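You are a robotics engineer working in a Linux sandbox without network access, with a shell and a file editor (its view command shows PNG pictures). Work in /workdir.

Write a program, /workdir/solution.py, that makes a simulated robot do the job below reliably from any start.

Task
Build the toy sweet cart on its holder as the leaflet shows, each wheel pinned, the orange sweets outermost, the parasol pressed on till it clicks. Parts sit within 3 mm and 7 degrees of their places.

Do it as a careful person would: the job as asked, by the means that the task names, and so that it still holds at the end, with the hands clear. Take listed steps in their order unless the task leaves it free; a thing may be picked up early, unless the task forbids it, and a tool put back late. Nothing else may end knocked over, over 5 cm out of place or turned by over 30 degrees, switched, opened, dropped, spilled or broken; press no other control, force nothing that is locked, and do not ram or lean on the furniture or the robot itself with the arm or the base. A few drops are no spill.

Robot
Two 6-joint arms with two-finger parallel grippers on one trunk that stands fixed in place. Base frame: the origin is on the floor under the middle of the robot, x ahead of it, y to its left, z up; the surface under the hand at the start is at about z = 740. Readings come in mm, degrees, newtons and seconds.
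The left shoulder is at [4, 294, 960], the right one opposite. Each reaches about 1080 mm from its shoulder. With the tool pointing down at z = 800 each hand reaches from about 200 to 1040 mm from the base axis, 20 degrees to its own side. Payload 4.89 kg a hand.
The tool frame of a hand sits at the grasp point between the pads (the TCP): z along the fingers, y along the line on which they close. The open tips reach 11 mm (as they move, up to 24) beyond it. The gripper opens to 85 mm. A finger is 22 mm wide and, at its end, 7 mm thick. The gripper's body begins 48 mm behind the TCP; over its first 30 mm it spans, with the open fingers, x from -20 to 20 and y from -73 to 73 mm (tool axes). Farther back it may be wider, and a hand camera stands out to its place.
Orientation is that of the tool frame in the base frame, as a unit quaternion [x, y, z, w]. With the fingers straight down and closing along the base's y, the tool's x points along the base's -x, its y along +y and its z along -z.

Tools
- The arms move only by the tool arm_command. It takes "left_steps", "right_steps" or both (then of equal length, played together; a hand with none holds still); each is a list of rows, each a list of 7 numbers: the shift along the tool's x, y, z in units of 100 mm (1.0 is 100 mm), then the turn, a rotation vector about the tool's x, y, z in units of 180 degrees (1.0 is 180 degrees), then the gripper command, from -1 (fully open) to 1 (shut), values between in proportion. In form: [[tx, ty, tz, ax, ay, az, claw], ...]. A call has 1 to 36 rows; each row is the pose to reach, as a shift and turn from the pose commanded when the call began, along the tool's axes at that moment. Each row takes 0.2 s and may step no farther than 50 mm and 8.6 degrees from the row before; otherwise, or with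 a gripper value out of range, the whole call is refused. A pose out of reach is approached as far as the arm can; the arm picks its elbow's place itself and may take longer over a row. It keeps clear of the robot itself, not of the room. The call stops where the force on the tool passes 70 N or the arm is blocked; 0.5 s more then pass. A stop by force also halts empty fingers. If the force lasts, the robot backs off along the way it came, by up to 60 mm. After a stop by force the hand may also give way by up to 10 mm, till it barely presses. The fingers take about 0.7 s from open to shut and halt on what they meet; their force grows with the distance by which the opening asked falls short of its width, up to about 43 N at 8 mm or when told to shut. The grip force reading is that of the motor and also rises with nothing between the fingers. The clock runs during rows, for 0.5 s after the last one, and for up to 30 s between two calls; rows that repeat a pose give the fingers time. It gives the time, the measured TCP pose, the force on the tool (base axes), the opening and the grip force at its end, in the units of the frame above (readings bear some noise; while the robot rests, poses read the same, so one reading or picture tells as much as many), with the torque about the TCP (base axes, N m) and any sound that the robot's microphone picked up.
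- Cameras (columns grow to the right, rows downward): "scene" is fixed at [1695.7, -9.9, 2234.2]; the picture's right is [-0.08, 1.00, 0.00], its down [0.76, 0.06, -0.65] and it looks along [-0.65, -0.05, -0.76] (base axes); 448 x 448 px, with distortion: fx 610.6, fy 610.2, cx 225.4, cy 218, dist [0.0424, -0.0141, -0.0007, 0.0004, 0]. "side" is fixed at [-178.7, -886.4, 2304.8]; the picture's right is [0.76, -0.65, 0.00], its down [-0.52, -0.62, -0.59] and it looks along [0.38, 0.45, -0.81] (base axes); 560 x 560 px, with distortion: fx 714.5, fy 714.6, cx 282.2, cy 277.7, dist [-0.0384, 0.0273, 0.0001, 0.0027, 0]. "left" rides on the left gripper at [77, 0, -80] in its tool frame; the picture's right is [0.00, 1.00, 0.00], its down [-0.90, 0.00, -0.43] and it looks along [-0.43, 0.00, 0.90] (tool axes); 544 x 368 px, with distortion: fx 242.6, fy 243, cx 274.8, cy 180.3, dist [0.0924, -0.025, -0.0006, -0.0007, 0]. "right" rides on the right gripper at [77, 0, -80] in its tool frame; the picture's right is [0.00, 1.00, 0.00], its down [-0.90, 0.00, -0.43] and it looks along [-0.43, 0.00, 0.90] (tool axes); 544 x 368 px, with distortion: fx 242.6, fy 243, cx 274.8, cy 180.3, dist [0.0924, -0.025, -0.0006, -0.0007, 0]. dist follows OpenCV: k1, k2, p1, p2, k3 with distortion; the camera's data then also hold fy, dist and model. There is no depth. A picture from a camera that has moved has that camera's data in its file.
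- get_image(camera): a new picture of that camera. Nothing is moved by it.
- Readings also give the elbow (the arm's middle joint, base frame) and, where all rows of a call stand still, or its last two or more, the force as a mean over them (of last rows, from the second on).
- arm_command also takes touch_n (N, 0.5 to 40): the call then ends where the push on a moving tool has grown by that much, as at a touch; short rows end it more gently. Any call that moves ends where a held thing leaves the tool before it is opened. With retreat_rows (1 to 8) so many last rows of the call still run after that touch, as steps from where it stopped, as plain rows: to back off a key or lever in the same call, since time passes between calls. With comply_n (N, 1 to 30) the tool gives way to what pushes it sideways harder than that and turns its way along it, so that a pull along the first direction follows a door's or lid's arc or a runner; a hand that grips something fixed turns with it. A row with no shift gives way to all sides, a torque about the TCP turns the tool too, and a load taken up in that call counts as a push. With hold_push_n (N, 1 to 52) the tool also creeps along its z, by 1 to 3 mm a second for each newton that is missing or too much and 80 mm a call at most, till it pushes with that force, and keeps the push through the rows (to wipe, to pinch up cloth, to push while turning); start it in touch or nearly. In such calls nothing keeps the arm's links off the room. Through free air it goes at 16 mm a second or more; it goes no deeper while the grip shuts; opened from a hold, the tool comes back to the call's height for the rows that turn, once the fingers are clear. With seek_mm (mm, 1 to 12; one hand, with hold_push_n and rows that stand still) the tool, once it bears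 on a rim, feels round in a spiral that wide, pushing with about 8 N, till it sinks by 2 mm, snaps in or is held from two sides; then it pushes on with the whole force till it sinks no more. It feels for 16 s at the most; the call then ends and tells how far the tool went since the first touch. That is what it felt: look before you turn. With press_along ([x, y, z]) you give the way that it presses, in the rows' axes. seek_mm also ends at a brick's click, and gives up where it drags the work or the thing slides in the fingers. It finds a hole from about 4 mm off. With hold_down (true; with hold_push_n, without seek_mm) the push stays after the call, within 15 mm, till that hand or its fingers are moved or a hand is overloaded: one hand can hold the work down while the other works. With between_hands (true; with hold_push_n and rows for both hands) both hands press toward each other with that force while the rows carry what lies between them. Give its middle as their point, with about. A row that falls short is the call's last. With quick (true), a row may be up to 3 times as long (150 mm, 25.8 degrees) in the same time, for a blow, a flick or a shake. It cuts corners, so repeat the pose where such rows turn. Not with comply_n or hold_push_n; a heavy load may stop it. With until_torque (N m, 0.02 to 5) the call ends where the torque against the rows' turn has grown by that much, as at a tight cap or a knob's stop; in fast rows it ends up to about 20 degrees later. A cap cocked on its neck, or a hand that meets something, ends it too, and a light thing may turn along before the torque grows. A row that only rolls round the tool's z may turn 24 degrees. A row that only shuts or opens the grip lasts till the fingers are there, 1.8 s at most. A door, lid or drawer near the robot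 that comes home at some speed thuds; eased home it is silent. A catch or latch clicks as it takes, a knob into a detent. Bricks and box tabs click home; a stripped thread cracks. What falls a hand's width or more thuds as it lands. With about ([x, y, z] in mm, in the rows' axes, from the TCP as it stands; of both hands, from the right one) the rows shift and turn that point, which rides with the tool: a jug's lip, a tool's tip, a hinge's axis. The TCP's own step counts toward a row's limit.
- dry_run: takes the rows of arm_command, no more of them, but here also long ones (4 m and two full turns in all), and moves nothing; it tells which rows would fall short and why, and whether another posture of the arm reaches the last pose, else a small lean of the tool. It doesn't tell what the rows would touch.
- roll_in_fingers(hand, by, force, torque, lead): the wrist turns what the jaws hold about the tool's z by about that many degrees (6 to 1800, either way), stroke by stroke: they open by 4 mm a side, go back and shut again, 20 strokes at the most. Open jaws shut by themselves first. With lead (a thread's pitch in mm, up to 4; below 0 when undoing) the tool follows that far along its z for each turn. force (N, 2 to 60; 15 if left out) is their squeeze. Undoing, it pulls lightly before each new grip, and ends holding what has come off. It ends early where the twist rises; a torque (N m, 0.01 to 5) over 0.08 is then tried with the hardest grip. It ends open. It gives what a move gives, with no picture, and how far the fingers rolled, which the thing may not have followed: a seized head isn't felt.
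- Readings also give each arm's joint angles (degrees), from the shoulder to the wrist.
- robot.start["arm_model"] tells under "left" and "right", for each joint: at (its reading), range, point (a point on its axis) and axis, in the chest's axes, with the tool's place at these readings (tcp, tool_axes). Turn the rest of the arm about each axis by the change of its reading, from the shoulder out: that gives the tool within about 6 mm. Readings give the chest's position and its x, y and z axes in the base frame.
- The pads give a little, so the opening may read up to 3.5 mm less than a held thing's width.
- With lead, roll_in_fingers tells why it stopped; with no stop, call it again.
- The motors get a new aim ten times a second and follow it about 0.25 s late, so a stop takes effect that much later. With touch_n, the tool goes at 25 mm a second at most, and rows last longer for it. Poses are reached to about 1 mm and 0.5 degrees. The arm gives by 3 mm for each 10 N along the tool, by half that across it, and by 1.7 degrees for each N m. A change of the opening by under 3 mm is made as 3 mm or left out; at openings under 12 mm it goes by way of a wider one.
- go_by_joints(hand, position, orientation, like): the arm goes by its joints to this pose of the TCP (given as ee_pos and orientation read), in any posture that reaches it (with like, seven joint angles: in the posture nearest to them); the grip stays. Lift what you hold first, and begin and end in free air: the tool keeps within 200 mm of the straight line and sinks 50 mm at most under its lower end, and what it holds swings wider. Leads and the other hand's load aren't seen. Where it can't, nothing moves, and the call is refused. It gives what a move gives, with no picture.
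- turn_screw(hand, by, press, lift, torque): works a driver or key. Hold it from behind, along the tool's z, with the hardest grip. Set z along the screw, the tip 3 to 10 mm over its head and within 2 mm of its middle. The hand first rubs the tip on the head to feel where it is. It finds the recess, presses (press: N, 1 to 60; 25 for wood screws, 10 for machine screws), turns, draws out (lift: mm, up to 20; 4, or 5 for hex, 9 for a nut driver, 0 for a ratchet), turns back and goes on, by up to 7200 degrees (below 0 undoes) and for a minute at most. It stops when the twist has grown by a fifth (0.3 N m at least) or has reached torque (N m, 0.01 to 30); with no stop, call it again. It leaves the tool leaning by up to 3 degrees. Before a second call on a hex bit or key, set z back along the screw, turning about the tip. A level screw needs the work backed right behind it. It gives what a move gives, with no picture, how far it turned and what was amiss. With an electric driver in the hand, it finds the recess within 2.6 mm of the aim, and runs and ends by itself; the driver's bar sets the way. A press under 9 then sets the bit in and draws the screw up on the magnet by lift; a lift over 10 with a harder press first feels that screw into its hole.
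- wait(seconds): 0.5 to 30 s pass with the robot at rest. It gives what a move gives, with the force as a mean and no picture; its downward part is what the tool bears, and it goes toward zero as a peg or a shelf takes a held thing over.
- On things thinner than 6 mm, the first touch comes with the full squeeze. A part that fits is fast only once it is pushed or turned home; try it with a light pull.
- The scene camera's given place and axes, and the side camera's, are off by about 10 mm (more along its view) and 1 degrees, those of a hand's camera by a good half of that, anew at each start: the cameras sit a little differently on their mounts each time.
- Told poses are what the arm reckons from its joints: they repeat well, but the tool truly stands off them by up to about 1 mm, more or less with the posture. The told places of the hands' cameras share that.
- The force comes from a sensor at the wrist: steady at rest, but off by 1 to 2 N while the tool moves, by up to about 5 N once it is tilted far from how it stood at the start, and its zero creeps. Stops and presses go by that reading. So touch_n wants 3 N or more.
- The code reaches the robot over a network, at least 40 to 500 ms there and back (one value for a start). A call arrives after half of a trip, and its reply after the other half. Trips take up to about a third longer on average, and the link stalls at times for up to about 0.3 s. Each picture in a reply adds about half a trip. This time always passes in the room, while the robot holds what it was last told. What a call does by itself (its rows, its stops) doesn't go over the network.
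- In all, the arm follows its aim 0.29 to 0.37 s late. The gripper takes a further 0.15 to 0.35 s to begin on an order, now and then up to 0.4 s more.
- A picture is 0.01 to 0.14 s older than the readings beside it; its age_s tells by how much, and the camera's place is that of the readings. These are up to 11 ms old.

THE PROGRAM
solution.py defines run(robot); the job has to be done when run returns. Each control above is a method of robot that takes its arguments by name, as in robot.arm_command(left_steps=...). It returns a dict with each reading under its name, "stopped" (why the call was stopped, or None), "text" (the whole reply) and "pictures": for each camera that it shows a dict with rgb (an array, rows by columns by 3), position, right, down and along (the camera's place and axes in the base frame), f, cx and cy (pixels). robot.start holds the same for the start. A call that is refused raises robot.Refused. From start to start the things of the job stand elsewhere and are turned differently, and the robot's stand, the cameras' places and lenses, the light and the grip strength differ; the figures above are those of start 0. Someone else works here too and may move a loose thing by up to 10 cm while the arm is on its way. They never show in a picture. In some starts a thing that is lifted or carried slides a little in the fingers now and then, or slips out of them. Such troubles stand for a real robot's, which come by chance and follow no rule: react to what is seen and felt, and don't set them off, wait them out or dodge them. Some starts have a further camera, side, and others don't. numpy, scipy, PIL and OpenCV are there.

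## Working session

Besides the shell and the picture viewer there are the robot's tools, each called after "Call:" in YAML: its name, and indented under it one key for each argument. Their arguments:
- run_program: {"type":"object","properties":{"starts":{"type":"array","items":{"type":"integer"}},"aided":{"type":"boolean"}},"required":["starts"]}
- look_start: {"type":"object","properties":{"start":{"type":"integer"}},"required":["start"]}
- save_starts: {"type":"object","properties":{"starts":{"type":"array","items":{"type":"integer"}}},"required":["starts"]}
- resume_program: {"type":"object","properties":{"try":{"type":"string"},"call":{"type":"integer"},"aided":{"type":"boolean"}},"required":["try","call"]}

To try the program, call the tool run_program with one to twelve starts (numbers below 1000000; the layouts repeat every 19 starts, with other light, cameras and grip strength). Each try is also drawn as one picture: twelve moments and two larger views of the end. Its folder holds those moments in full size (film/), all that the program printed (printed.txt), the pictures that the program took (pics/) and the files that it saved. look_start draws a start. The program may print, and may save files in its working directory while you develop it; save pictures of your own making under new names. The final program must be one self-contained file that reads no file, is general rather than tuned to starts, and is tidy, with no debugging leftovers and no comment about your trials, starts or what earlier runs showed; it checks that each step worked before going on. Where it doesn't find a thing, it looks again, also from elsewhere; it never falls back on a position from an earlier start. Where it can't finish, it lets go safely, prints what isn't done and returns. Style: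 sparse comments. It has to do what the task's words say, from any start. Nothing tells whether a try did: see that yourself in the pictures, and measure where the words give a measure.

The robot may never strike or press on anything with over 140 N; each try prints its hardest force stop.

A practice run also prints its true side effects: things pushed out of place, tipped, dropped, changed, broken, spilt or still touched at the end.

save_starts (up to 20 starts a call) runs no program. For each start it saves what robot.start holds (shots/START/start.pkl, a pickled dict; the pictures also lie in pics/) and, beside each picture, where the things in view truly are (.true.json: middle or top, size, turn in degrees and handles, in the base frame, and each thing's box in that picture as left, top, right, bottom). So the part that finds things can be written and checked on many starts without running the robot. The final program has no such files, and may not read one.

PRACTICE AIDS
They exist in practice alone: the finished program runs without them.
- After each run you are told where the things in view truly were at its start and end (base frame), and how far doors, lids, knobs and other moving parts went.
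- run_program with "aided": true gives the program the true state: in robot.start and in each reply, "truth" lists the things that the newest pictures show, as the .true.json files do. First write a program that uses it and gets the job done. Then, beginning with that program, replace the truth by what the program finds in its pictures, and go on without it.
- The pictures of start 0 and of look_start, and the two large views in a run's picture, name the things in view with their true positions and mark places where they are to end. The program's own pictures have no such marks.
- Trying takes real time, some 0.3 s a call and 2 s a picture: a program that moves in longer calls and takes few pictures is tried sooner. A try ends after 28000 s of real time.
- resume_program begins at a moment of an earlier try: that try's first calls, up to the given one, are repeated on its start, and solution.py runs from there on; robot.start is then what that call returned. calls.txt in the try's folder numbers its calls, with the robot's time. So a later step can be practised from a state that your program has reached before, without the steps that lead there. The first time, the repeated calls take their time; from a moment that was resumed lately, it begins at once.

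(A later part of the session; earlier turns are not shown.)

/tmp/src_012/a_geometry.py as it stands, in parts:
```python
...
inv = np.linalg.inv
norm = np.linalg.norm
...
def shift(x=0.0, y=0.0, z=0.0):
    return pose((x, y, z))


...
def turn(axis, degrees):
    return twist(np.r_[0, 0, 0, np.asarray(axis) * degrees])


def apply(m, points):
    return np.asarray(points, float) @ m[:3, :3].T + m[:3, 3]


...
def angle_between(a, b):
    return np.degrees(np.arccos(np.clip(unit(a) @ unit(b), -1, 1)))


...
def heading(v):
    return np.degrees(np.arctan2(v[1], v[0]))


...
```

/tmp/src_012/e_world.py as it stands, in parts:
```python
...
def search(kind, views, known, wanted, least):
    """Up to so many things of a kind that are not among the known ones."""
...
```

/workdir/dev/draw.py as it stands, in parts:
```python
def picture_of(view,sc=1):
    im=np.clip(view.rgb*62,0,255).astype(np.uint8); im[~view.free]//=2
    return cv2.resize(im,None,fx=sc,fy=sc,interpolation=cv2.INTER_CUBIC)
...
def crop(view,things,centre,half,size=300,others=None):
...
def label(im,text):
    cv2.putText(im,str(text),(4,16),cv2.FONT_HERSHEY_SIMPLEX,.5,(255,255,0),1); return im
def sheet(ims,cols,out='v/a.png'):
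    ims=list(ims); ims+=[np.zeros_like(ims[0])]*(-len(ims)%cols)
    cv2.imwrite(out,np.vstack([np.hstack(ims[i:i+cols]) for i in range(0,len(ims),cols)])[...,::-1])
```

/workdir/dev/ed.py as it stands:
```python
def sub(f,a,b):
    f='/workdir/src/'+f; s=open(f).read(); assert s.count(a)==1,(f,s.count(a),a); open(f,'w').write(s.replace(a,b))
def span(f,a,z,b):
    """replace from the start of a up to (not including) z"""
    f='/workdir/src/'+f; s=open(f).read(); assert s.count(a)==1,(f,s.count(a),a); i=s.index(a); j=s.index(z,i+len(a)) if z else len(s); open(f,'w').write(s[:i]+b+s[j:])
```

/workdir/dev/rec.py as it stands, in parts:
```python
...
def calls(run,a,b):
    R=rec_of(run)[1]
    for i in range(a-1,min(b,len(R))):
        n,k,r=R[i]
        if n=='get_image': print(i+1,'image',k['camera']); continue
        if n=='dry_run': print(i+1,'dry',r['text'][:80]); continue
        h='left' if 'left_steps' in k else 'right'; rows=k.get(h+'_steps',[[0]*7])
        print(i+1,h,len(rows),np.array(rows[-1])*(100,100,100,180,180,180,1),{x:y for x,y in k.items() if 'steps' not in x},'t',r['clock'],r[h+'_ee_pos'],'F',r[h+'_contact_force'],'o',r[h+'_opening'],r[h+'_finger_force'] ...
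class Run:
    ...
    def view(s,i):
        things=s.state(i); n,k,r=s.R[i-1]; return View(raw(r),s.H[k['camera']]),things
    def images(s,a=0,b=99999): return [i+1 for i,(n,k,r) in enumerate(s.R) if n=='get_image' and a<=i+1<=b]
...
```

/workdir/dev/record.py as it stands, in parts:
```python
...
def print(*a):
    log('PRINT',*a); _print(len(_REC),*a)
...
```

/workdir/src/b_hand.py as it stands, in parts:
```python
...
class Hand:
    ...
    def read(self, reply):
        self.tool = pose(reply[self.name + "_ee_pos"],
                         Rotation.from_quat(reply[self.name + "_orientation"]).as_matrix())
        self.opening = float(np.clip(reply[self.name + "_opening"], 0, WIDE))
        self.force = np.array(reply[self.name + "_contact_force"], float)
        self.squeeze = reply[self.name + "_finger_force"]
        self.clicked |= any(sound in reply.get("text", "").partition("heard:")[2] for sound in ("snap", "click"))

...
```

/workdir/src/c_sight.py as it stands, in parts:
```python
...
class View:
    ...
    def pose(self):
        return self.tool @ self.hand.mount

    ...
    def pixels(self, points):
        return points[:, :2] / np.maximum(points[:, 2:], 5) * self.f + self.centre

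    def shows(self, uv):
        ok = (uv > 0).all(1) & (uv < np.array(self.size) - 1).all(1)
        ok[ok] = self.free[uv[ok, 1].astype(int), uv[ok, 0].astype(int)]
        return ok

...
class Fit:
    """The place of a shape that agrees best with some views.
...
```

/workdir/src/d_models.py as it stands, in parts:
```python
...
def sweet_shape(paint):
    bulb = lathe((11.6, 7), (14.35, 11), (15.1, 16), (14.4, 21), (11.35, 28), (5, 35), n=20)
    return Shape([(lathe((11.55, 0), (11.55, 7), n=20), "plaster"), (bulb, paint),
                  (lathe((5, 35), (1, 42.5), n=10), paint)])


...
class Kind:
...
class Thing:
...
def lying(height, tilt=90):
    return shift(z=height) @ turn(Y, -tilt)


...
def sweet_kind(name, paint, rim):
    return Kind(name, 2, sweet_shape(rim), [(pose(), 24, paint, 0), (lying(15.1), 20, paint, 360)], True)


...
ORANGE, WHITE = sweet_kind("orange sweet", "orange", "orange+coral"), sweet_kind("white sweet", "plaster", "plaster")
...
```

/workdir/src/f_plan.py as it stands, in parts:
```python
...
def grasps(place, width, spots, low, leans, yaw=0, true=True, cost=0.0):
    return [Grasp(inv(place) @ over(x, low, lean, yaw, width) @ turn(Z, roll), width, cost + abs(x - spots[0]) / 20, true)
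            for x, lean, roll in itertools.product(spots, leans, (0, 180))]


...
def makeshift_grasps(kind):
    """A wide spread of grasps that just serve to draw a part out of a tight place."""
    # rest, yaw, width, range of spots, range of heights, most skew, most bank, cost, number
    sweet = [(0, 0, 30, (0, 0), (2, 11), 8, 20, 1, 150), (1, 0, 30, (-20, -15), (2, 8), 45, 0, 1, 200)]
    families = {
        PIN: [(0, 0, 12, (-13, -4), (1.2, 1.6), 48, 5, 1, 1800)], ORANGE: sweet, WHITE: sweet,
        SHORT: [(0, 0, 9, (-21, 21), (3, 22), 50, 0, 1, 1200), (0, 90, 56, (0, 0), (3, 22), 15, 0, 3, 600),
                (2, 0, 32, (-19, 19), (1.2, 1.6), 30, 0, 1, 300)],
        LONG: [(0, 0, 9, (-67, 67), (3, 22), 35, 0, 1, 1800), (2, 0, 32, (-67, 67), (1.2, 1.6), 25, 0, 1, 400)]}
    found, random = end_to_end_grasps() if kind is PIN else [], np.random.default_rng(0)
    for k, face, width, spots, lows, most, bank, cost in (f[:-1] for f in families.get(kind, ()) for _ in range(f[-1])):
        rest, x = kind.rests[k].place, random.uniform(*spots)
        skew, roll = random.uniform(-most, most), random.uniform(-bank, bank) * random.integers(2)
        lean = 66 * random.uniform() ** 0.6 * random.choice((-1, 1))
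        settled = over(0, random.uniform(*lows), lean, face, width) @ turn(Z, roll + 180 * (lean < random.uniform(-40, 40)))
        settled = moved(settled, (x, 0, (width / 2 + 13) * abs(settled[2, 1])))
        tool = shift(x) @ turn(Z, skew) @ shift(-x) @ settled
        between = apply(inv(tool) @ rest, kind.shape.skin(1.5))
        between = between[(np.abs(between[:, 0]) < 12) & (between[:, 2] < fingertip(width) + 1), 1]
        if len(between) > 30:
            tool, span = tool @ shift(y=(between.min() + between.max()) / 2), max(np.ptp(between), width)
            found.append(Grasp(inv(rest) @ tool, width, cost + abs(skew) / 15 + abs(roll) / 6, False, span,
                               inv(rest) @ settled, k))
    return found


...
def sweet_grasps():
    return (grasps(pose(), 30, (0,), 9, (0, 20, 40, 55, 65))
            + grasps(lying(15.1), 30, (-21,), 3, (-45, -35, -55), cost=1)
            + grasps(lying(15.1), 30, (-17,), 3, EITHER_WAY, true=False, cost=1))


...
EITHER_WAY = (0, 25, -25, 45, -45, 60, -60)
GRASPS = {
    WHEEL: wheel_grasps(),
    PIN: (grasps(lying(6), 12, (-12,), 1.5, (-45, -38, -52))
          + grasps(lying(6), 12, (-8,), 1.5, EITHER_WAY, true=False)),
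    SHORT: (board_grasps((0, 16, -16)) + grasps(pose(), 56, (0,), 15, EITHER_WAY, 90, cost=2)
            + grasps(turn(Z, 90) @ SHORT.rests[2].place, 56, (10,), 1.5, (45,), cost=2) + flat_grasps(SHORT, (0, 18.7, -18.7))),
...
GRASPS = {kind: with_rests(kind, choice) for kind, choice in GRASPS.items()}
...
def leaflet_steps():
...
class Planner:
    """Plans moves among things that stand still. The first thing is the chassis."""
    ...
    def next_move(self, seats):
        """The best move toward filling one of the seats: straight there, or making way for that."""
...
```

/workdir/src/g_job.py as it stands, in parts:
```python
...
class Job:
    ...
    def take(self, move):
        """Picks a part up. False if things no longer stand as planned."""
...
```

```bash
cd /workdir && cat src/b_hand.py dev/draw.py dev/drop.py dev/short.sh
```

```text
# ---------------------------------------------------------------- the hands

TABLE = 740.0
WIDE = 85.0
SQUEEZE = 3.5
MOUNT = pose((76.8, 0, -79.95), np.c_[Y, unit((-0.9026, 0, -0.4305)), unit((-0.4305, 0, 0.9026))])
DOWNWARD = pose(rotation=np.diag([-1.0, 1, -1]))


class Trouble(Exception):
    """A step did not go as it should."""


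def fingertip(opening):
    """How far the tips reach beyond the TCP."""
    return np.sqrt(57 ** 2 - (opening / 2 - 6) ** 2) - 33


class Gripper:
    """The links at one opening, as rounded bars in the tool frame; y is mirrored."""

    def __init__(self, opening):
        h, tip = opening / 2, fingertip(opening)
        drive = 0.58 - np.arcsin((h - 5.7) / 57.5)
        knuckle = 30.6 + 31.7 * np.cos(drive), -83.5 + 31.7 * np.sin(drive)
        # x from and to, y and z of both ends, half width, rounding, margin
        links = np.array([
            (-11, 11, h + 3.5, tip, h + 3.5, tip - 37, 3.5, 0, 0),
            (-7.5, 7.5, h + 9, tip - 8, h + 9, tip - 38, 3.5, 0, 0),
            (-13.5, 13.5, h + 7.5, tip - 44.5, h + 25.5, tip - 51, 0, 6.5, 0),
            (-13.5, 13.5, h + 25.5, tip - 51, *knuckle, 0, 6.5, 1),
            (-19.5, 19.5, h + 7.5, tip - 44.5, 13.2, -77.5, 0, 6.5, 1),
            (-8, 8, *knuckle, 30.6, -83.5, 0, 8, 1),
            (-20, 20, 0, -57, 0, -100, 14, 8, 1),
            (-20, 20, 14, -57, 32, -83, 0, 9, 1),
            (-38, 38, 0, -96, 0, -150, 38, 0, 1),
            (-57, -20, 0, -81, 0, -124, 22, 0, 3),
            (20, 99, 0, -79, 0, -125, 17, 0, 4)], np.float32)
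        self.x, self.half_x = links[:, :2].mean(1)[:, None], np.ptp(links[:, :2], axis=1)[:, None] / 2
        self.middle, span = (links[:, 2:4] + links[:, 4:6]) / 2, links[:, 4:6] - links[:, 2:4]
        self.half_length = norm(span, axis=1)[:, None] / 2
        self.along = span / self.half_length / 2
        self.across = self.along[:, ::-1] * np.float32((1, -1))
        self.half_width, self.rounding, self.margin = links[:, 6:7], links[:, 7:8], links[:, 8]
        self.corners = np.stack([
            np.c_[self.x + a * self.half_x, self.middle + b * self.along * (self.half_length + self.rounding)
                  + c * self.across * (self.half_width + self.rounding)] for a, b, c in box(-1, 1, -1, 1, -1, 1)], 1)

    def distances(self, points):
        """From each link to the nearest of some points, given as three rows."""
        flat = np.stack([np.abs(points[1]), points[2]])
        along, across = (np.maximum(np.abs(axis @ flat - (axis * self.middle).sum(1)[:, None]) - half, 0)
                         for axis, half in ((self.along, self.half_length), (self.across, self.half_width)))
        beside = np.maximum(np.sqrt(along ** 2 + across ** 2) - self.rounding, 0)
        squares = beside ** 2 + np.maximum(np.abs(points[0] - self.x) - self.half_x, 0) ** 2
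        return np.sqrt(squares.min(1, initial=1e4))


gripper = cache(Gripper)


class Hand:
    def __init__(self, robot, name):
        self.robot, self.name = robot, name
        self.side = 1 if name == "left" else -1
        model = robot.start["arm_model"][name]
        points, axes = np.array(model["point"], float), np.array(model["axis"], float)
        self.base = np.array(robot.start["chest position"]) + points[0]
        self.upper = norm(np.cross(points[3] - points[1], axes[1]))
        self.fore = norm(np.cross(points[4] - points[3], axes[1]))
        self.offset = (points[5] - points[0]) @ axes[1]
        self.wrist = abs((points[6] - points[5]) @ axes[5])
        self.length = abs((model["tcp"] - points[5]) @ axes[6])
        self.limits = np.delete(np.array(model["range"], float), 2, axis=0)
        self.limits[2, 0] = 12
        self.limits[4] = (18, 158)
        self.last = None, None
        self.mount = MOUNT
        self.calibrated = False
        self.balance = None
        self.claw = -1.0
        self.clicked = False
        self.barred = []
        self.held, self.load, self.gripped, self.grasp = None, None, None, None
        self.read(robot.start)
        self.aim = self.tool
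        offset = apply(inv(self.tool), robot.start["pictures"][name]["position"]) - MOUNT[:3, 3]
        self.told_mount = moved(MOUNT, offset * (norm(offset) > 1.5))

    def read(self, reply):
        self.tool = pose(reply[self.name + "_ee_pos"],
                         Rotation.from_quat(reply[self.name + "_orientation"]).as_matrix())
        self.opening = float(np.clip(reply[self.name + "_opening"], 0, WIDE))
        self.force = np.array(reply[self.name + "_contact_force"], float)
        self.squeeze = reply[self.name + "_finger_force"]
        self.clicked |= any(sound in reply.get("text", "").partition("heard:")[2] for sound in ("snap", "click"))

    def posture(self, tool):
        """Joint angles and the chain of points from the wrist to the elbow, or None."""
        if tool.tobytes() != self.last[0]:
            self.last = tool.tobytes(), self.solve(tool)
        return self.last[1]

    def solve(self, tool):
        centre = tool[:3, 3] - self.length * tool[:3, 2] - self.base
        out = np.hypot(centre[0], centre[1])
        if out < abs(self.offset) + 90:
            return None
        yaw = np.arctan2(centre[1], centre[0]) - np.arcsin(self.offset / out)
        ahead, across = np.array([np.cos(yaw), np.sin(yaw), 0]), np.array([-np.sin(yaw), np.cos(yaw), 0])
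        pitch = np.arctan2(-tool[:3, 2] @ ahead, -tool[2, 2])
        link = np.cos(pitch) * ahead - np.sin(pitch) * Z
        end = centre - self.wrist * link
        r, h = end @ ahead, end[2]
        bend = (r * r + h * h - self.upper ** 2 - self.fore ** 2) / (2 * self.upper * self.fore)
        if abs(bend) > 1:
            return None
        bend = np.arccos(bend)
        lift = np.arctan2(r, h) - np.arctan2(self.fore * np.sin(bend), self.upper + self.fore * np.cos(bend))
        angles = np.degrees([-self.side * yaw, lift, bend, lift + bend - pitch,
                             np.arccos(np.clip(-self.side * tool[:3, 2] @ across, -1, 1)),
                             np.arctan2(-self.side * tool[:3, 1] @ link, -tool[:3, 0] @ link)])
        elbow = self.upper * (np.sin(lift) * ahead + np.cos(lift) * Z)
        chain = np.array([centre + 55 * tool[:3, 2], centre, end, end - self.offset * across, elbow])
        return angles, chain + self.base

    def spare(self, tool):
        """The degrees left to the nearest limit of a joint."""
        found = self.posture(tool)
        if found is None:
            return -90.0
        left = np.ptp(self.limits, axis=1) / 2 - np.abs(found[0] - self.limits.mean(1))
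        return (left * (1, 1, 0.5, 1, 1, 1)).min()

    def reaches(self, tool, spare=4):
        if self.spare(tool) <= spare:
            return False
        wrist = self.posture(tool)[1][:4] * (1, self.side, 1)
        if wrist[:, 0].min() < 400:
            plate = norm(np.maximum(wrist[:, ::2] - (160, 800), 0), axis=1)
            shoulders = norm(wrist[:, None] - [(60, 420, 900), (100, -400, 960), (200, -315, 960)], axis=2)
            if plate.min() < 70 or shoulders.min() < 165:
                return False
        return not any(norm(tool[:3, 3] - p[:3, 3]) < 30 and angle_of(inv(p) @ tool) < 12 for p in self.barred)

    def line(self, start, end, step=45.0, degrees=8.0):
        """Poses on a straight line, with the last joint turning evenly; None if out of reach."""
        first, last = self.posture(start), self.posture(end)
        if first is None or last is None:
            return None
        lean = untwist(swing(start[:3, 2], end[:3, 2]))
        count = int(max(norm(end[:3, 3] - start[:3, 3]) / step, angle_of(inv(start) @ end) / degrees)) + 1
        while count < 150:
            poses = []
            for t in np.arange(1, count + 1) / count:
                p = pose(start[:3, 3] * (1 - t) + end[:3, 3] * t, (twist(lean * t) @ start)[:3, :3])
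                found = self.posture(p)
                if found is None:
                    return None
                poses.append(p @ turn(Z, self.side * (found[0][5] - first[0][5] * (1 - t) - last[0][5] * t)))
            most = max(angle_of(inv(a) @ b) for a, b in zip([start] + poses, poses))
            if most <= degrees:
                return poses if all(self.reaches(p, 0) for p in poses) else None
            count = max(count + 1, int(count * most / degrees))
        return None

    def rows(self, poses):
        rows, last = [], np.zeros(3)
        for p in poses:
            step = untwist(inv(self.aim) @ p)
            lap = 360 * unit(step[3:]) * (norm(step[3:]) > 1)
            last = min((step[3:] + k * lap for k in (0, -1, 1)), key=lambda r: norm(r - last))
            rows.append([*map(float, step[:3] / 100), *map(float, last / 180), self.claw])
        return {self.name + "_steps": rows}

    def rehearse(self, poses):
        """Asks the robot whether its own body is in the way, and bars the last pose if so."""
        if "meet" in self.robot.dry_run(**self.rows(poses[::-(len(poses) // 30 + 1)][::-1]))["text"]:
            self.barred.append(poses[-1])
            raise Trouble("the robot is in its own way")

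    def command(self, poses, **options):
        """Runs one row for each pose. True if the call was stopped."""
        try:
            reply = self.robot.arm_command(**self.rows(poses), **options)
        except self.robot.Refused as refusal:
            raise Trouble(f"a move was refused: {refusal}") from None
        self.read(reply)
        stopped, short = bool(reply["stopped"]), "out of reach" in reply["text"]
        # Rows count from the commanded pose, which the readings scatter about.
        self.aim = poses[-1] @ twist(untwist(inv(poses[-1]) @ self.tool) * 0.35)
        if stopped or norm(self.tool[:3, 3] - poses[-1][:3, 3]) > 6:
            self.aim = self.tool
        if short and norm(self.tool[:3, 3] - poses[-1][:3, 3]) > 2:
            self.barred.append(poses[-1])
            raise Trouble("the arm fell short")
        return stopped

    def follow(self, poses, **options):
        while poses:
            count = next((k for k, p in enumerate(poses) if k == 34 or angle_of(inv(self.aim) @ p) > 160), len(poses))
            if self.command(poses[:count] + poses[-1:] * (count == len(poses)), **options):
                return True
            poses = poses[count:]
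        return False

    def move(self, *corners, pace=20.0, **options):
        """Goes straight from corner to corner. True if it was stopped."""
        poses = []
        for a, b in zip((self.aim,) + corners, corners):
            step = untwist(inv(a) @ b)
            count = int(max(norm(step[:3]) / pace, norm(step[3:]) / 6)) + 1
            poses += poses[-1:] + [a @ twist(step * k / count) for k in range(1, count + 1)]
        return self.follow(poses, **options)

    def set_opening(self, opening):
        self.claw = float(np.clip(1 - 2 * opening / WIDE, -1, 1))

    def grip(self, opening):
        self.set_opening(opening)
        self.command([self.aim] * 2)

    def holds(self):
        return self.held is not None and self.squeeze > 6 and self.opening > self.grasp.width - SQUEEZE + 0.6

    def picture(self):
        view = View(self.robot.get_image(camera=self.name)["pictures"][self.name], self)
        self.tool = view.tool
        return view
def picture_of(view,sc=1):
    im=np.clip(view.rgb*62,0,255).astype(np.uint8); im[~view.free]//=2
    return cv2.resize(im,None,fx=sc,fy=sc,interpolation=cv2.INTER_CUBIC)
def draw(view,things,sc=1,im=None,col=(0,255,255),others=None):
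    if im is None: im=picture_of(view,sc)
    for t in things:
        oth=[o for o in (things if others is None else others) if o is not t]
        e=view.edges(t.shape,t.place,1,view.hiders(t.shape,t.place,oth),spacing=3/sc)
        if e is None: continue
        uv=((view.pixels(apply(inv(view.pose),e[0]))+.5)*sc).astype(int)
        im[uv[:,1],uv[:,0]]=col
    return im
def crop(view,things,centre,half,size=300,others=None):
    q=apply(inv(view.pose),centre); c=view.pixels(q[None])[0]; w=half/q[2]*view.f; sc=size/2/w
    A=np.array([[sc,0,size/2-c[0]*sc],[0,sc,size/2-c[1]*sc]]); im=cv2.warpAffine(picture_of(view),A,(size,size),flags=cv2.INTER_CUBIC)
    for t in things:
        oth=[o for o in (things if others is None else others) if o is not t]
        e=view.edges(t.shape,t.place,1,view.hiders(t.shape,t.place,oth),spacing=5/sc)
        if e is None: continue
        for p in view.pixels(apply(inv(view.pose),e[0]))@A[:,:2].T+A[:,2]:
            if (p>0).all() and (p<size-1).all(): im[int(p[1]+.5),int(p[0]+.5)]=(0,255,255)
    return im
def label(im,text):
    cv2.putText(im,str(text),(4,16),cv2.FONT_HERSHEY_SIMPLEX,.5,(255,255,0),1); return im
def sheet(ims,cols,out='v/a.png'):
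    ims=list(ims); ims+=[np.zeros_like(ims[0])]*(-len(ims)%cols)
    cv2.imwrite(out,np.vstack([np.hstack(ims[i:i+cols]) for i in range(0,len(ims),cols)])[...,::-1])
_walk=Job.walk; _DROPPED=set(); _RNG=[]; _LIFTED=[None]
def _walk2(s,hand,legs,*a,**k):
    if not _RNG: _RNG.append(np.random.default_rng(int(abs(s.chassis.place[0,3]*1000))))
    g=_RNG[0]; p=hand.held
    if p is not None and _LIFTED[0] is not hand.load:
        _LIFTED[0]=hand.load
        if p.kind not in _DROPPED and g.uniform()<{PIN:.1,WHEEL:.3,POLE:.7,PARASOL:.7}.get(p.kind,.45):
            _DROPPED.add(p.kind); h=g.uniform(30,100); near,far=split(legs,h)
            _walk(s,hand,near); w=hand.opening; claw=hand.claw
            hand.set_opening(w+5); hand.move(*[moved(hand.aim,o) for o in np.cumsum(far or [Z],axis=0)],pace=4); hand.claw=claw; hand.command([hand.aim]*2)
            print('HOOK drop',p.kind.name,round(h)); raise Trouble('it slipped out')
    return _walk(s,hand,legs,*a,**k)
Job.walk=_walk2
#!/bin/bash
# usage: short.sh run from to [grep -v pattern]
sed -e 's/stopped in row \([0-9]*\) ([a-z]* hand): the force on the tool changed by as much as was asked; the commanded pose now lies on the row.s line, as far along as the tool got/T\1/' -e 's/  */ /g' -e 's/\[ /[/g' runs/$1/log.txt | awk -v a=${2:-0} -v b=${3:-99999} '$1+0>=a && $1+0<=b' | grep -vE "${4:-^$}" | cut -c1-200
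```

```bash
cd /workdir && export OMP_NUM_THREADS=1 OPENBLAS_NUM_THREADS=1 && cat > dev/t_sw.py <<'E'
exec(open('/workdir/dev/rec.py').read())
def lying_truth(r,i):
    for j in range(i,min(i+40,len(r.R))):
        rep=r.R[j-1][2]
        if isinstance(rep,dict):
            for t in rep.get('truth',[]):
                if 'sweet' in t['name'] and 'centre' in t and t['centre'][2]<758: yield j,t
CASES=[('015_start54',403),('015_start54',731),('015_start55',410),('015_start48',691),('015_start50',65)]
if __name__=='__main__':
  for run,i in CASES:
    r=Run(run); seen=set()
    for j,t in lying_truth(r,i):
        key=(t['name'],tuple(t['centre']))
        if key not in seen: seen.add(key); print(run,j,t)
E
python3 dev/t_sw.py
```

```text
015_start54 403 {'name': 'orange plaster sweet', 'centre': [748.0, -169.0, 753.0], 'size': [30.0, 30.0, 43.0], 'yaw': 143.0, 'tilt': 105, 'foot_top_z': [727.0, 779.0]}
015_start54 731 {'name': 'orange plaster sweet', 'centre': [748.0, -169.0, 753.0], 'size': [30.0, 30.0, 43.0], 'yaw': 143.0, 'tilt': 105, 'foot_top_z': [727.0, 779.0]}
015_start54 731 {'name': 'white plaster sweet', 'centre': [534.0, 62.0, 756.0], 'size': [30.0, 30.0, 43.0], 'yaw': -172.0, 'tilt': 78, 'foot_top_z': [731.0, 781.0]}
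015_start55 410 {'name': 'orange plaster sweet', 'centre': [406.0, -166.0, 753.0], 'size': [30.0, 30.0, 43.0], 'yaw': -145.0, 'tilt': 105, 'foot_top_z': [729.0, 777.0]}
015_start48 691 {'name': 'orange plaster sweet', 'centre': [776.0, 158.0, 756.0], 'size': [30.0, 30.0, 43.0], 'yaw': -103.0, 'tilt': 78, 'foot_top_z': [731.0, 781.0]}
015_start50 65 {'name': 'white plaster sweet', 'centre': [812.0, -145.0, 753.0], 'size': [30.0, 30.0, 43.0], 'yaw': -52.0, 'tilt': 105, 'foot_top_z': [727.0, 778.0]}
015_start50 99 {'name': 'white plaster sweet', 'centre': [814.0, -147.0, 753.0], 'size': [30.0, 30.0, 43.0], 'yaw': -57.0, 'tilt': 105, 'foot_top_z': [728.0, 778.0]}
```

```bash
cd /workdir && export OMP_NUM_THREADS=1 OPENBLAS_NUM_THREADS=1 && cat > dev/t_sw.py <<'E'
exec(open('/workdir/dev/rec.py').read())
CASES=[('015_start54',403,ORANGE,(748,-169,753),105),('015_start54',731,WHITE,(534,62,756),78),('015_start55',410,ORANGE,(406,-166,753),105),('015_start48',691,ORANGE,(776,158,756),78),('015_start50',65,WHITE,(812,-145,753),105)]
ims=[]
for run,i,kind,c,tilt in CASES:
    r=Run(run); V=[]
    for j in r.images(i,i+60):
        v,th=r.view(j); q=apply(inv(v.pose),np.array(c,float))
        if q[2]>30 and norm(q)<330 and v.shows(v.pixels(q[None]))[0]: V.append(v)
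    V=V[:5]
    others=[t for t in th if norm(t.centre-c)>15 and t.kind is not kind]
    best=max((Fit(kind.shape,pose(np.array(c,float))@turn(Z,y)@turn(Y,-tilt)@shift(z=-21.3),V,(3,3,.3,.2,.2,20),(4,3,2,1.5),others=others) for y in range(0,360,20)),key=lambda f:f.score)
    f=Fit(kind.shape,best.place,V,(3,3,3,8,8,20),(3,2,1.5),others=others)
    print(run,len(V),best.score,best.seen,f.score,f.change,angle_between(f.place[:3,2],Z),apply(f.place,kind.shape.middle), heading(f.place[:3,2]))
    t=Thing(kind,best.place)
    ims+=[crop(v,[t],np.array(c,float),40,240,others) for v in V]+[np.zeros((240,240,3),np.uint8)]*(5-len(V))
sheet(ims,5)
E
python3 dev/t_sw.py
```

```text
015_start54 5 0.8513111984474273 455 0.8505141507409791 [-0.04 -0.04 -0.08  1.29  1.83 -0.64] 105.90369175024829 [ 748.19 -168.69  753.  ] 35.1978954362044
015_start54 5 0.9768937634564758 378 0.9777268185088946 [-0.02 -0.04  0.04 -0.22 -2.94 -0.53] 77.6490642867424 [534.28  62.15 756.19] 79.7869864396008
015_start55 5 0.7613794321346801 458 0.7566273736311848 [-0.02  0.01 -0.03 -0.32  0.7   0.16] 105.22802605846682 [ 405.09 -166.29  752.9 ] -50.72097813496817
015_start48 5 0.8124595051164256 455 0.8035736052246947 [-0.04  0.04 -0.02 -0.76  1.08 -0.1 ] 78.78812178667225 [776.58 159.12 756.52] -26.364920047584715
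015_start50 5 0.9512701437914315 407 0.9580715330924617 [-0.06 -0.04  0.1  -2.07 -1.24  0.4 ] 104.23195895724217 [ 813.15 -145.07  753.45] 14.700116565595687
```

View /workdir/v/a.png

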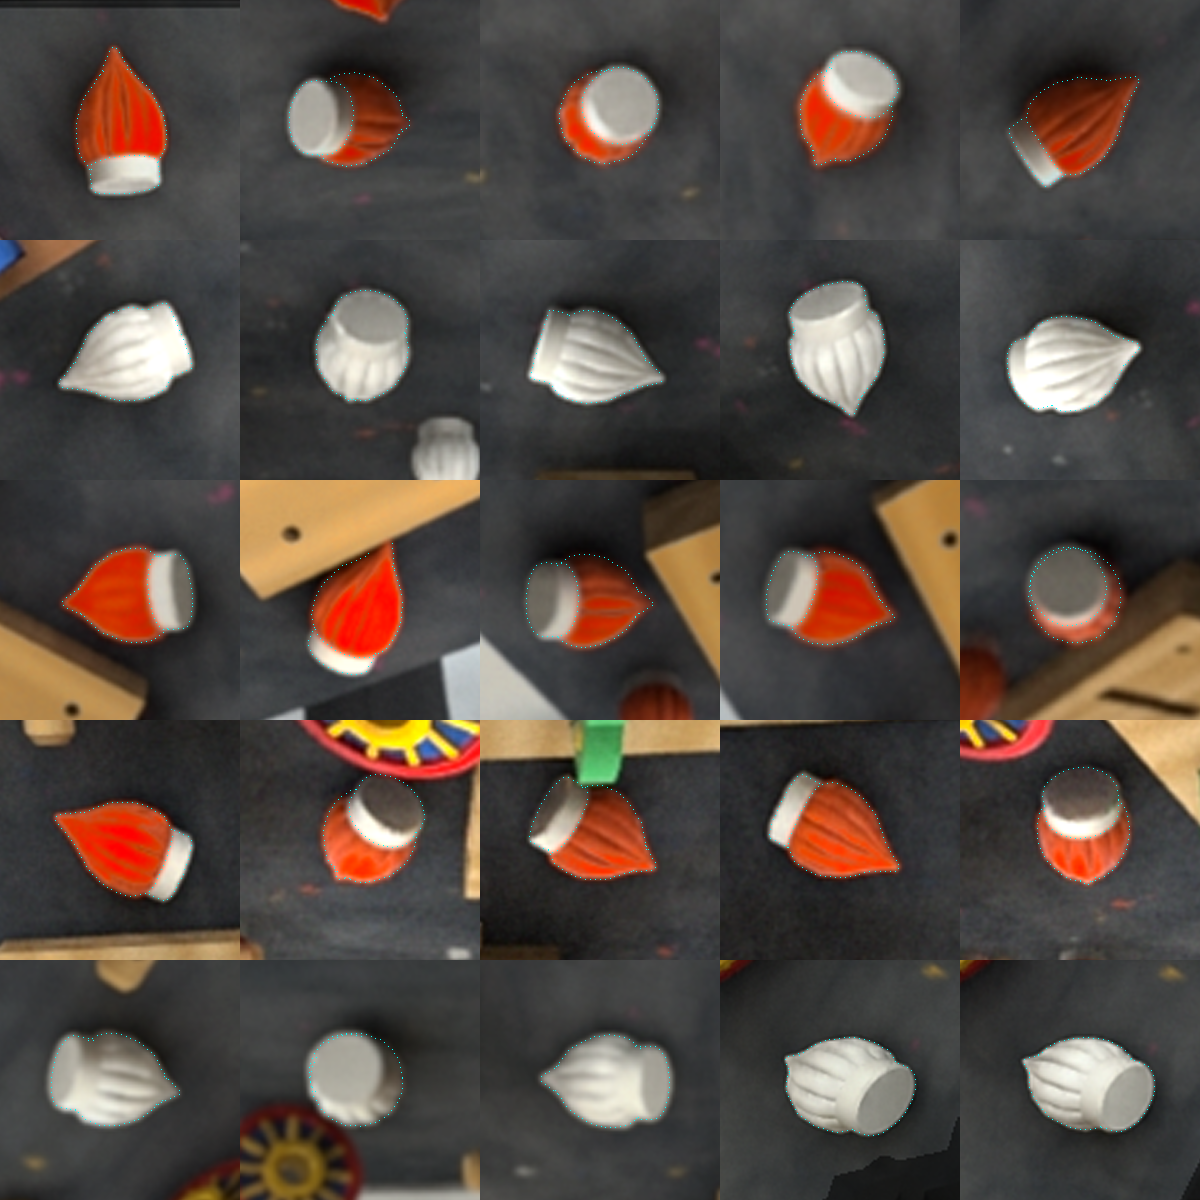

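```bash
cd /workdir && export OMP_NUM_THREADS=1 OPENBLAS_NUM_THREADS=1 && python3 - <<'E'
exec(open('dev/ed.py').read())
sub('d_models.py','''    return Kind(name, 2, sweet_shape(rim), [(pose(), 24, paint, 0), (lying(15.1), 20, paint, 360)], True)''',
'''    return Kind(name, 2, sweet_shape(rim),
                [(pose(), 24, paint, 0), (lying(18.7, 105), 18, paint, 360), (lying(11.4, 78), 20, paint, 360)], True)''')
sub('f_plan.py','''    return (grasps(pose(), 30, (0,), 9, (0, 20, 40, 55, 65))
            + grasps(lying(15.1), 30, (-21,), 3, (-45, -35, -55), cost=1)
            + grasps(lying(15.1), 30, (-17,), 3, EITHER_WAY, true=False, cost=1))''',
'''    found = grasps(pose(), 30, (0,), 9, (0, 20, 40, 55, 65))
    for rest in WHITE.rests[1:]:
        found += grasps(rest.place, 30, (-17,), 2.5, EITHER_WAY + (-35, -52), true=False, cost=1)
    return found''')
sub('f_plan.py','''    sweet = [(0, 0, 30, (0, 0), (2, 11), 8, 20, 1, 150), (1, 0, 30, (-20, -15), (2, 8), 45, 0, 1, 200)]''',
'''    sweet = [(0, 0, 30, (0, 0), (2, 11), 8, 20, 1, 150)] + [(k, 0, 30, (-19, -14), (2, 8), 45, 0, 1, 200) for k in (1, 2)]''')
E
sed -n 300,336p src/f_plan.py
cat > dev/t_sw.py <<'E'
exec(open('/workdir/dev/rec.py').read())
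CASES=[('015_start54',403,ORANGE,(748,-169,753),105),('015_start54',731,WHITE,(534,62,756),78),('015_start55',410,ORANGE,(406,-166,753),105),('015_start48',691,ORANGE,(776,158,756),78),('015_start50',65,WHITE,(812,-145,753),105)]
print([(round(angle_between(-g.tool[:3,2],Z)),g.true,g.rest) for g in GRASPS[WHITE][::2]])
for run,i,kind,c,tilt in CASES:
    r=Run(run); V=[]
    for j in r.images(i,i+60):
        v,th=r.view(j); q=apply(inv(v.pose),np.array(c,float))
        if q[2]>30 and norm(q)<430 and v.shows(v.pixels(q[None]))[0]: V.append(v)
    others=[t for t in th if norm(t.centre-c)>25]
    for W in (V[:2],V[:3],V[3:6]):
        t0=time.time(); F=search(kind,W,others,1,0.3)
        print(run,len(W),[(round(t.score,2),t.centre-c,round(angle_between(t.place[:3,2],Z))) for t in F],round(time.time()-t0,1))
    F=search(kind,V[:3],others,1,0.3)
    for h in r.H.values(): h.held=h.load=None
    seats=[s for s in leaflet_steps()[3] if s.kind is kind]
    t0=time.time(); m=Planner(list(r.H.values()),others+F).next_move(seats) if F else None
    if m: print('  move',m.part is F[0],m.seat is not None,m.take.grasp.true,m.take.grasp.rest,round(angle_between(m.take.tool[:3,2],-Z)),round(angle_between(m.leave.tool[:3,2],-Z)),round(time.time()-t0,1))
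    others=[t for t in others if t.kind is not kind]
    t0=time.time(); m=Planner(list(r.H.values()),others+F).next_move(seats) if F else None
    if m: print('  move',m.part is F[0],m.seat is not None,m.take.grasp.true,m.take.grasp.rest,round(angle_between(m.take.tool[:3,2],-Z)),round(angle_between(m.leave.tool[:3,2],-Z)),round(time.time()-t0,1))
E
python3 dev/t_sw.py
```

```text
        if (hand, grasp) not in self.starts:
            found = []
            tools = self.places @ grasp.tool
            tips = tools[:, 2, 3] + tools[:, 2, 2] * fingertip(grasp.width) - np.abs(tools[:, 2, :2]) @ (11, grasp.width / 2 + 9)
            for k in np.flatnonzero(workable(tools) & (tips > TABLE)):
                tool, lean = tools[k], np.degrees(np.arccos(min(-tools[k, 2, 2], 1)))
                if not hand.reaches(tool):
                    continue
                strain = (lean / 60 + 3 * abs(tool[2, 1]) + max(-tool[2, 0], 0)
                          + 3 * ramp(hand.spare(tool), 20, 4))
                shut = self.room.gaps(hand, tool, grasp.width)
                for spare, extra in () if shut.min() < TIGHT else ((4, 0),) if self.seated else ((8, 0), (3.5, 1)):
                    opening = min(grasp.span + 2 * spare, WIDE)
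                    gaps = np.minimum(self.room.gaps(hand, tool, opening), shut)
                    if gaps.min() >= TIGHT:
                        found.append((strain + extra + crowding(gaps), strain + extra, self.places[k], opening))
                    if gaps.min() >= 8:
                        break
            self.starts[hand, grasp] = found
        return self.starts[hand, grasp]

    def floor(self, hand, grasp):
        return min((option[0] for option in self.options(hand, grasp)), default=np.inf)

    def best(self, hand, grasp):
        def work_out(floor, strain, place, opening):
            tool, load = place @ grasp.tool, Thing(self.kind, grasp.load)
            if self.room.sweep(hand, tool, [self.rise], grasp.width) is None:
                return None
            empty = self.with_part.way_out(hand, tool, opening)
            loaded = empty and self.room.way_out(hand, moved(tool, self.rise), grasp.width, load)
            if not loaded:
                return None
            return (max(floor, strain + empty[0]) + loaded[0] / 2,
                    Stop(place, grasp, opening, self.rise, empty[1], loaded[1]))

        if (hand, grasp) not in self.known:
[(0, True, 0), (20, True, 0), (40, True, 0), (55, True, 0), (65, True, 0), (105, False, 1), (130, False, 1), (80, False, 1), (150, False, 1), (60, False, 0), (165, False, 1), (45, False, 0), (70, False, 1), (53, False, 0), (78, False, 2), (103, False, 1), (53, False, 0), (123, False, 1), (33, False, 0), (138, False, 1), (18, False, 0), (43, False, 0), (26, False, 0)]
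015_start54 2 [(np.float64(0.63), array([0.21, 0.21, 0.32]), 105)] 0.2
015_start54 3 [] 0.2
015_start54 3 [(np.float64(0.46), array([-3.77,  2.77,  2.33]), 78)] 0.2
015_start54 2 [(np.float64(1.26), array([ 0.27, -0.21,  0.26]), 78)] 0.2
015_start54 3 [(np.float64(1.3), array([ 0.22, -0.05,  0.13]), 78)] 0.2
015_start54 3 [(np.float64(1.25), array([0.17, 0.44, 0.09]), 78)] 0.2Traceback (most recent call last):
  File "/workdir/dev/t_sw.py", line 16, in <module>
    t0=time.time(); m=Planner(list(r.H.values()),others+F).next_move(seats) if F else None
                      ~~~~~~~^^^^^^^^^^^^^^^^^^^^^^^^^^^^^
  File "/workdir/src/f_plan.py", line 373, in __init__
    self.loose = [t for t in things if t.kind in PARTS and (t.seat is None or t.seat.part is not t)]
                                                                              ^^^^^^^^^^^
AttributeError: 'int' object has no attribute 'part'
```

```bash
cd /workdir && dev/short.sh 015_start49 500 560 "chassis|load" | head -90; echo; dev/short.sh 015_start50 585 620 "chassis|load" | head -50; ls runs/015_start49 runs/015_start49/film
```

```text
500 seated pole 3 [0.62 -0.29 0.01 0.53 -0.28 0. ] 0.05 110
506 found pole [547.84 -385.01 808.01] 0.7371151724751601
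506 MOVE pole right seat [-78. -366. 67.] [-0. -0. 72.] 0 0
511 take [-0.34 0.32 -0.02 0.13 -0.01 -0. ] 0.53 31
513 grip 12.0 19.2 [-0.1 -0.09 0.31 0.21 0. -0.01] [-0.1 -0.9 0.6]
516 PRINT HOOK drop pole 56
516 PRINT The pole: it slipped out.
543 seated pole 3 [0.55 0.08 0. -0.05 -0.23 -0.03] 0.06 111
556 seated pole 3 [0.16 0.27 -0. -0.24 0.09 -0.02] 0.03 135

586 found pole [742.6 -386.06 807.67] 0.7366955005920335
586 MOVE pole right seat [17. -366. 67.] [-0. -0. 72.] 0 0
591 take [-0.25 0.11 0.03 -0.02 -0.01 0. ] 0.54 29
593 grip 12.0 15.8 [0.33 -0.05 0.3 -0.31 -0.08 0.03] [-0.6 -0.8 -0.6]
595 PRINT The pole: it slipped out.
610 seated pole 3 [-0.6 0.44 0.01 0.18 0.43 0.01] 0.02 245
runs/015_start49:
calls.txt
film
film.png
log.txt
pics
printed.txt
rec.pkl
snap.pkl
solution.py

runs/015_start49/film:
00_0s.png
01_55s.png
02_104s.png
03_170s.png
04_275s.png
05_385s.png
06_598s.png
07_784s.png
08_976s.png
09_1208s.png
10_1417s.png
11_1700s.png
```

```bash
cd /workdir && export OMP_NUM_THREADS=1 OPENBLAS_NUM_THREADS=1 && cat > dev/t_po.py <<'E'
exec(open('/workdir/dev/rec.py').read())
ims=[]
for run,i in (('015_start49',516),('015_start50',595)):
    r=Run(run)
    for j in r.images(i,i+60)[:6]:
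        v,th=r.view(j); ims.append(label(picture_of(v),f'{run} {j}'))
sheet(ims,3)
E
python3 dev/t_po.py
```

```text
(no output)
```

View /workdir/v/a.png

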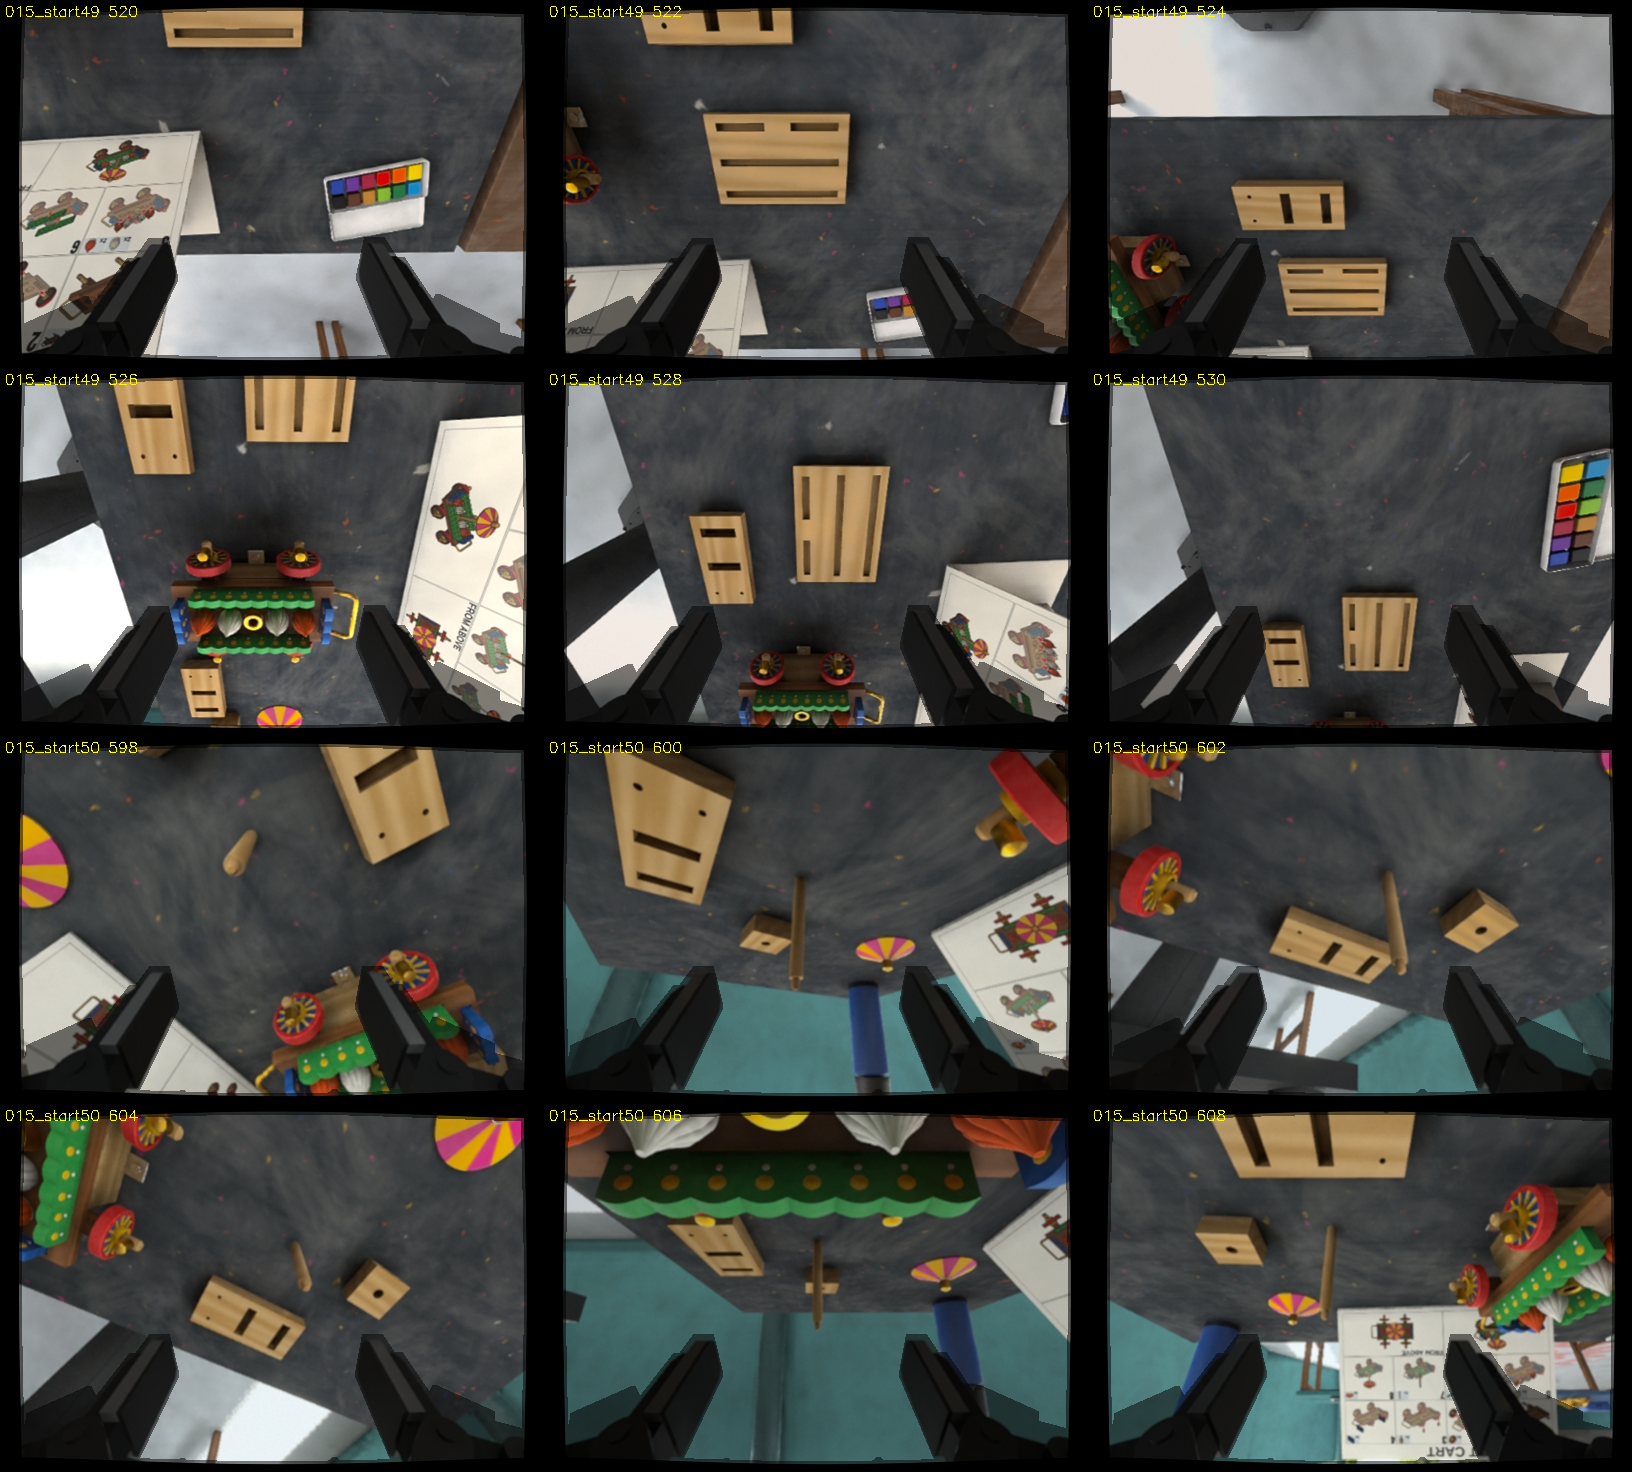

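```bash
cd /workdir && export OMP_NUM_THREADS=1 OPENBLAS_NUM_THREADS=1 && grep -nE "pole|block" runs/015_start49/log.txt | cut -c1-160 | head -30; echo; grep -nE "pole|block" runs/015_start50/log.txt | cut -c1-160| head; python3 - <<'E'
exec(open('/workdir/dev/rec.py').read())
calls('015_start49',511,524)
E
```

```text
8:54 block [((1.16), ([ 547.9, -384.1,  754.4]))]
10:54 pole [((0.83), ([ 548.5, -384.6,  807.8]))]
215:468 MOVE pole right seat [ -77. -366.   67.] [-0. -0. 72.] 0 0
217:474 doubt pole [ 548.46 -384.62  807.76] 0.23736716798349725 30
221:500 seated pole 3 [ 0.62 -0.29  0.01  0.53 -0.28  0.  ] 0.05 110
222:506 found pole [ 547.84 -385.01  808.01] 0.7371151724751601
223:506 MOVE pole right seat [ -78. -366.   67.] [-0. -0. 72.] 0 0
226:516 PRINT HOOK drop pole 56
227:516 PRINT The pole: it slipped out.
231:543 seated pole 3 [ 0.55  0.08  0.   -0.05 -0.23 -0.03] 0.06 111
234:556 seated pole 3 [ 0.16  0.27 -0.   -0.24  0.09 -0.02] 0.03 135
238:577 seated pole 3 [ 0.28 -0.08 -0.99  0.16 -0.36 -0.06] 0.07 185
239:611 seated pole 3 [ 0.28 -0.08 -0.99  0.16 -0.36 -0.06] 0.07 185
243:643 seated pole 3 [ 0.37  0.2   0.   -0.33 -0.17 -0.02] 0.06 112
246:656 seated pole 3 [ 0.16  0.48 -0.01 -0.55  0.4   0.01] 0.03 135
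250:677 seated pole 3 [ 0.48 -0.2  -0.71  0.04 -0.5  -0.  ] 0.08 185
251:711 seated pole 3 [ 0.48 -0.2  -0.71  0.04 -0.5  -0.  ] 0.08 185
255:743 seated pole 3 [ 0.21 -0.14 -0.    0.2  -0.05  0.02] 0.04 112
258:756 seated pole 3 [ 0.16  0.25 -0.   -0.29  0.2   0.03] 0.03 135
262:777 seated pole 3 [-0.07 -0.12 -1.38  0.03 -0.35  0.01] 0.08 180
263:811 seated pole 3 [-0.07 -0.12 -1.38  0.03 -0.35  0.01] 0.08 180
267:843 seated pole 3 [ 0.68  0.08  0.01  0.   -0.36 -0.03] 0.08 111
270:862 seated pole 3 [ 0.35  0.36  0.   -0.31 -0.1  -0.01] 0.04 135
274:883 seated pole 3 [ 0.79 -0.95 -0.59 -0.42 -0.82  0.06] 0.08 185
275:918 seated pole 3 [ 0.79 -0.95 -0.59 -0.42 -0.82  0.06] 0.08 185
276:927 PRINT Stopped: no way to fit a pole
277:928 PRINT Not done: the pole at [0. 0.] on the cart.

8:54 block [((1.18), ([ 742.7, -385.9,  754.1]))]
10:54 pole [((0.84), ([ 742.8, -386. ,  807.3]))]
234:541 MOVE pole right seat [  17. -366.   67.] [-0. -0. 72.] 0 0
237:553 PRINT HOOK drop pole 62
238:553 PRINT The pole: it slipped out.
242:580 seated pole 3 [-0.86  0.35  0.28  0.01  0.45 -0.03] 0.1 113
243:586 found pole [ 742.6  -386.06  807.67] 0.7366955005920335
244:586 MOVE pole right seat [  17. -366.   67.] [-0. -0. 72.] 0 0
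247:595 PRINT The pole: it slipped out.
251:610 seated pole 3 [-0.6   0.44  0.01  0.18  0.43  0.01] 0.02 245
511 image right
512 right 8 [ 0.18  0.16 61.84 -0.17 -0.07 -0.    0.34] {'touch_n': 7} t 913.1 [547.2, -384.7, 860.2] F [0.0, -0.5, 0.7] o 27.7 0.0  []
513 right 2 [ 0.   0.   0.   0.  -0.   0.   0.8] {} t 914.9 [547.2, -384.7, 860.3] F [-0.1, -0.9, 0.6] o 12.0 19.2  []
514 right 6 [ -0.17   0.21 -46.     0.    -0.     0.     0.8 ] {} t 917.5 [547.2, -384.5, 905.7] F [-0.6, -0.1, -0.6] o 12.0 18.8  []
515 right 2 [-0.    0.01 -1.    0.   -0.    0.    0.6 ] {} t 919.3 [547.1, -384.7, 906.6] F [-0.7, 0.1, -0.4] o 16.8 0.1  []
516 right 2 [ 0.   0.   0.  -0.  -0.   0.   0.8] {} t 920.8 [547.1, -384.7, 906.5] F [-0.5, 0.0, -0.3] o 8.1 0.0  []
517 right 2 [-0.    0.    0.    0.    0.   -0.    0.48] {} t 922.4 [547.1, -384.7, 906.5] F [-0.2, -0.1, -0.6] o 22.1 0.1  []
518 right 9 [ 176.09 -212.56 -185.57    0.33    0.32   -5.62    0.48] {} t 925.0 [350.3, -579.3, 1091.5] F [-0.4, -0.2, 0.2] o 22.1 0.0  []
519 left 14 [-492.27 -260.31   51.96   -0.04    0.04    0.04   -1.  ] {} t 928.5 [841.5, 319.0, 1037.3] F [-0.5, -0.5, -0.4] o 84.8 0.2  []
520 image left
521 left 6 [192.78  -0.06  67.38   0.12   0.04  -0.08  -1.  ] {} t 930.6 [648.9, 319.7, 970.0] F [-0.1, -0.8, -1.0] o 84.8 0.1  []
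522 image left
523 left 7 [229.83  -0.22  -0.35   0.     0.04  -0.08  -1.  ] {} t 932.9 [419.0, 319.5, 970.7] F [0.0, -0.5, -0.3] o 84.8 0.1  []
524 image left
```

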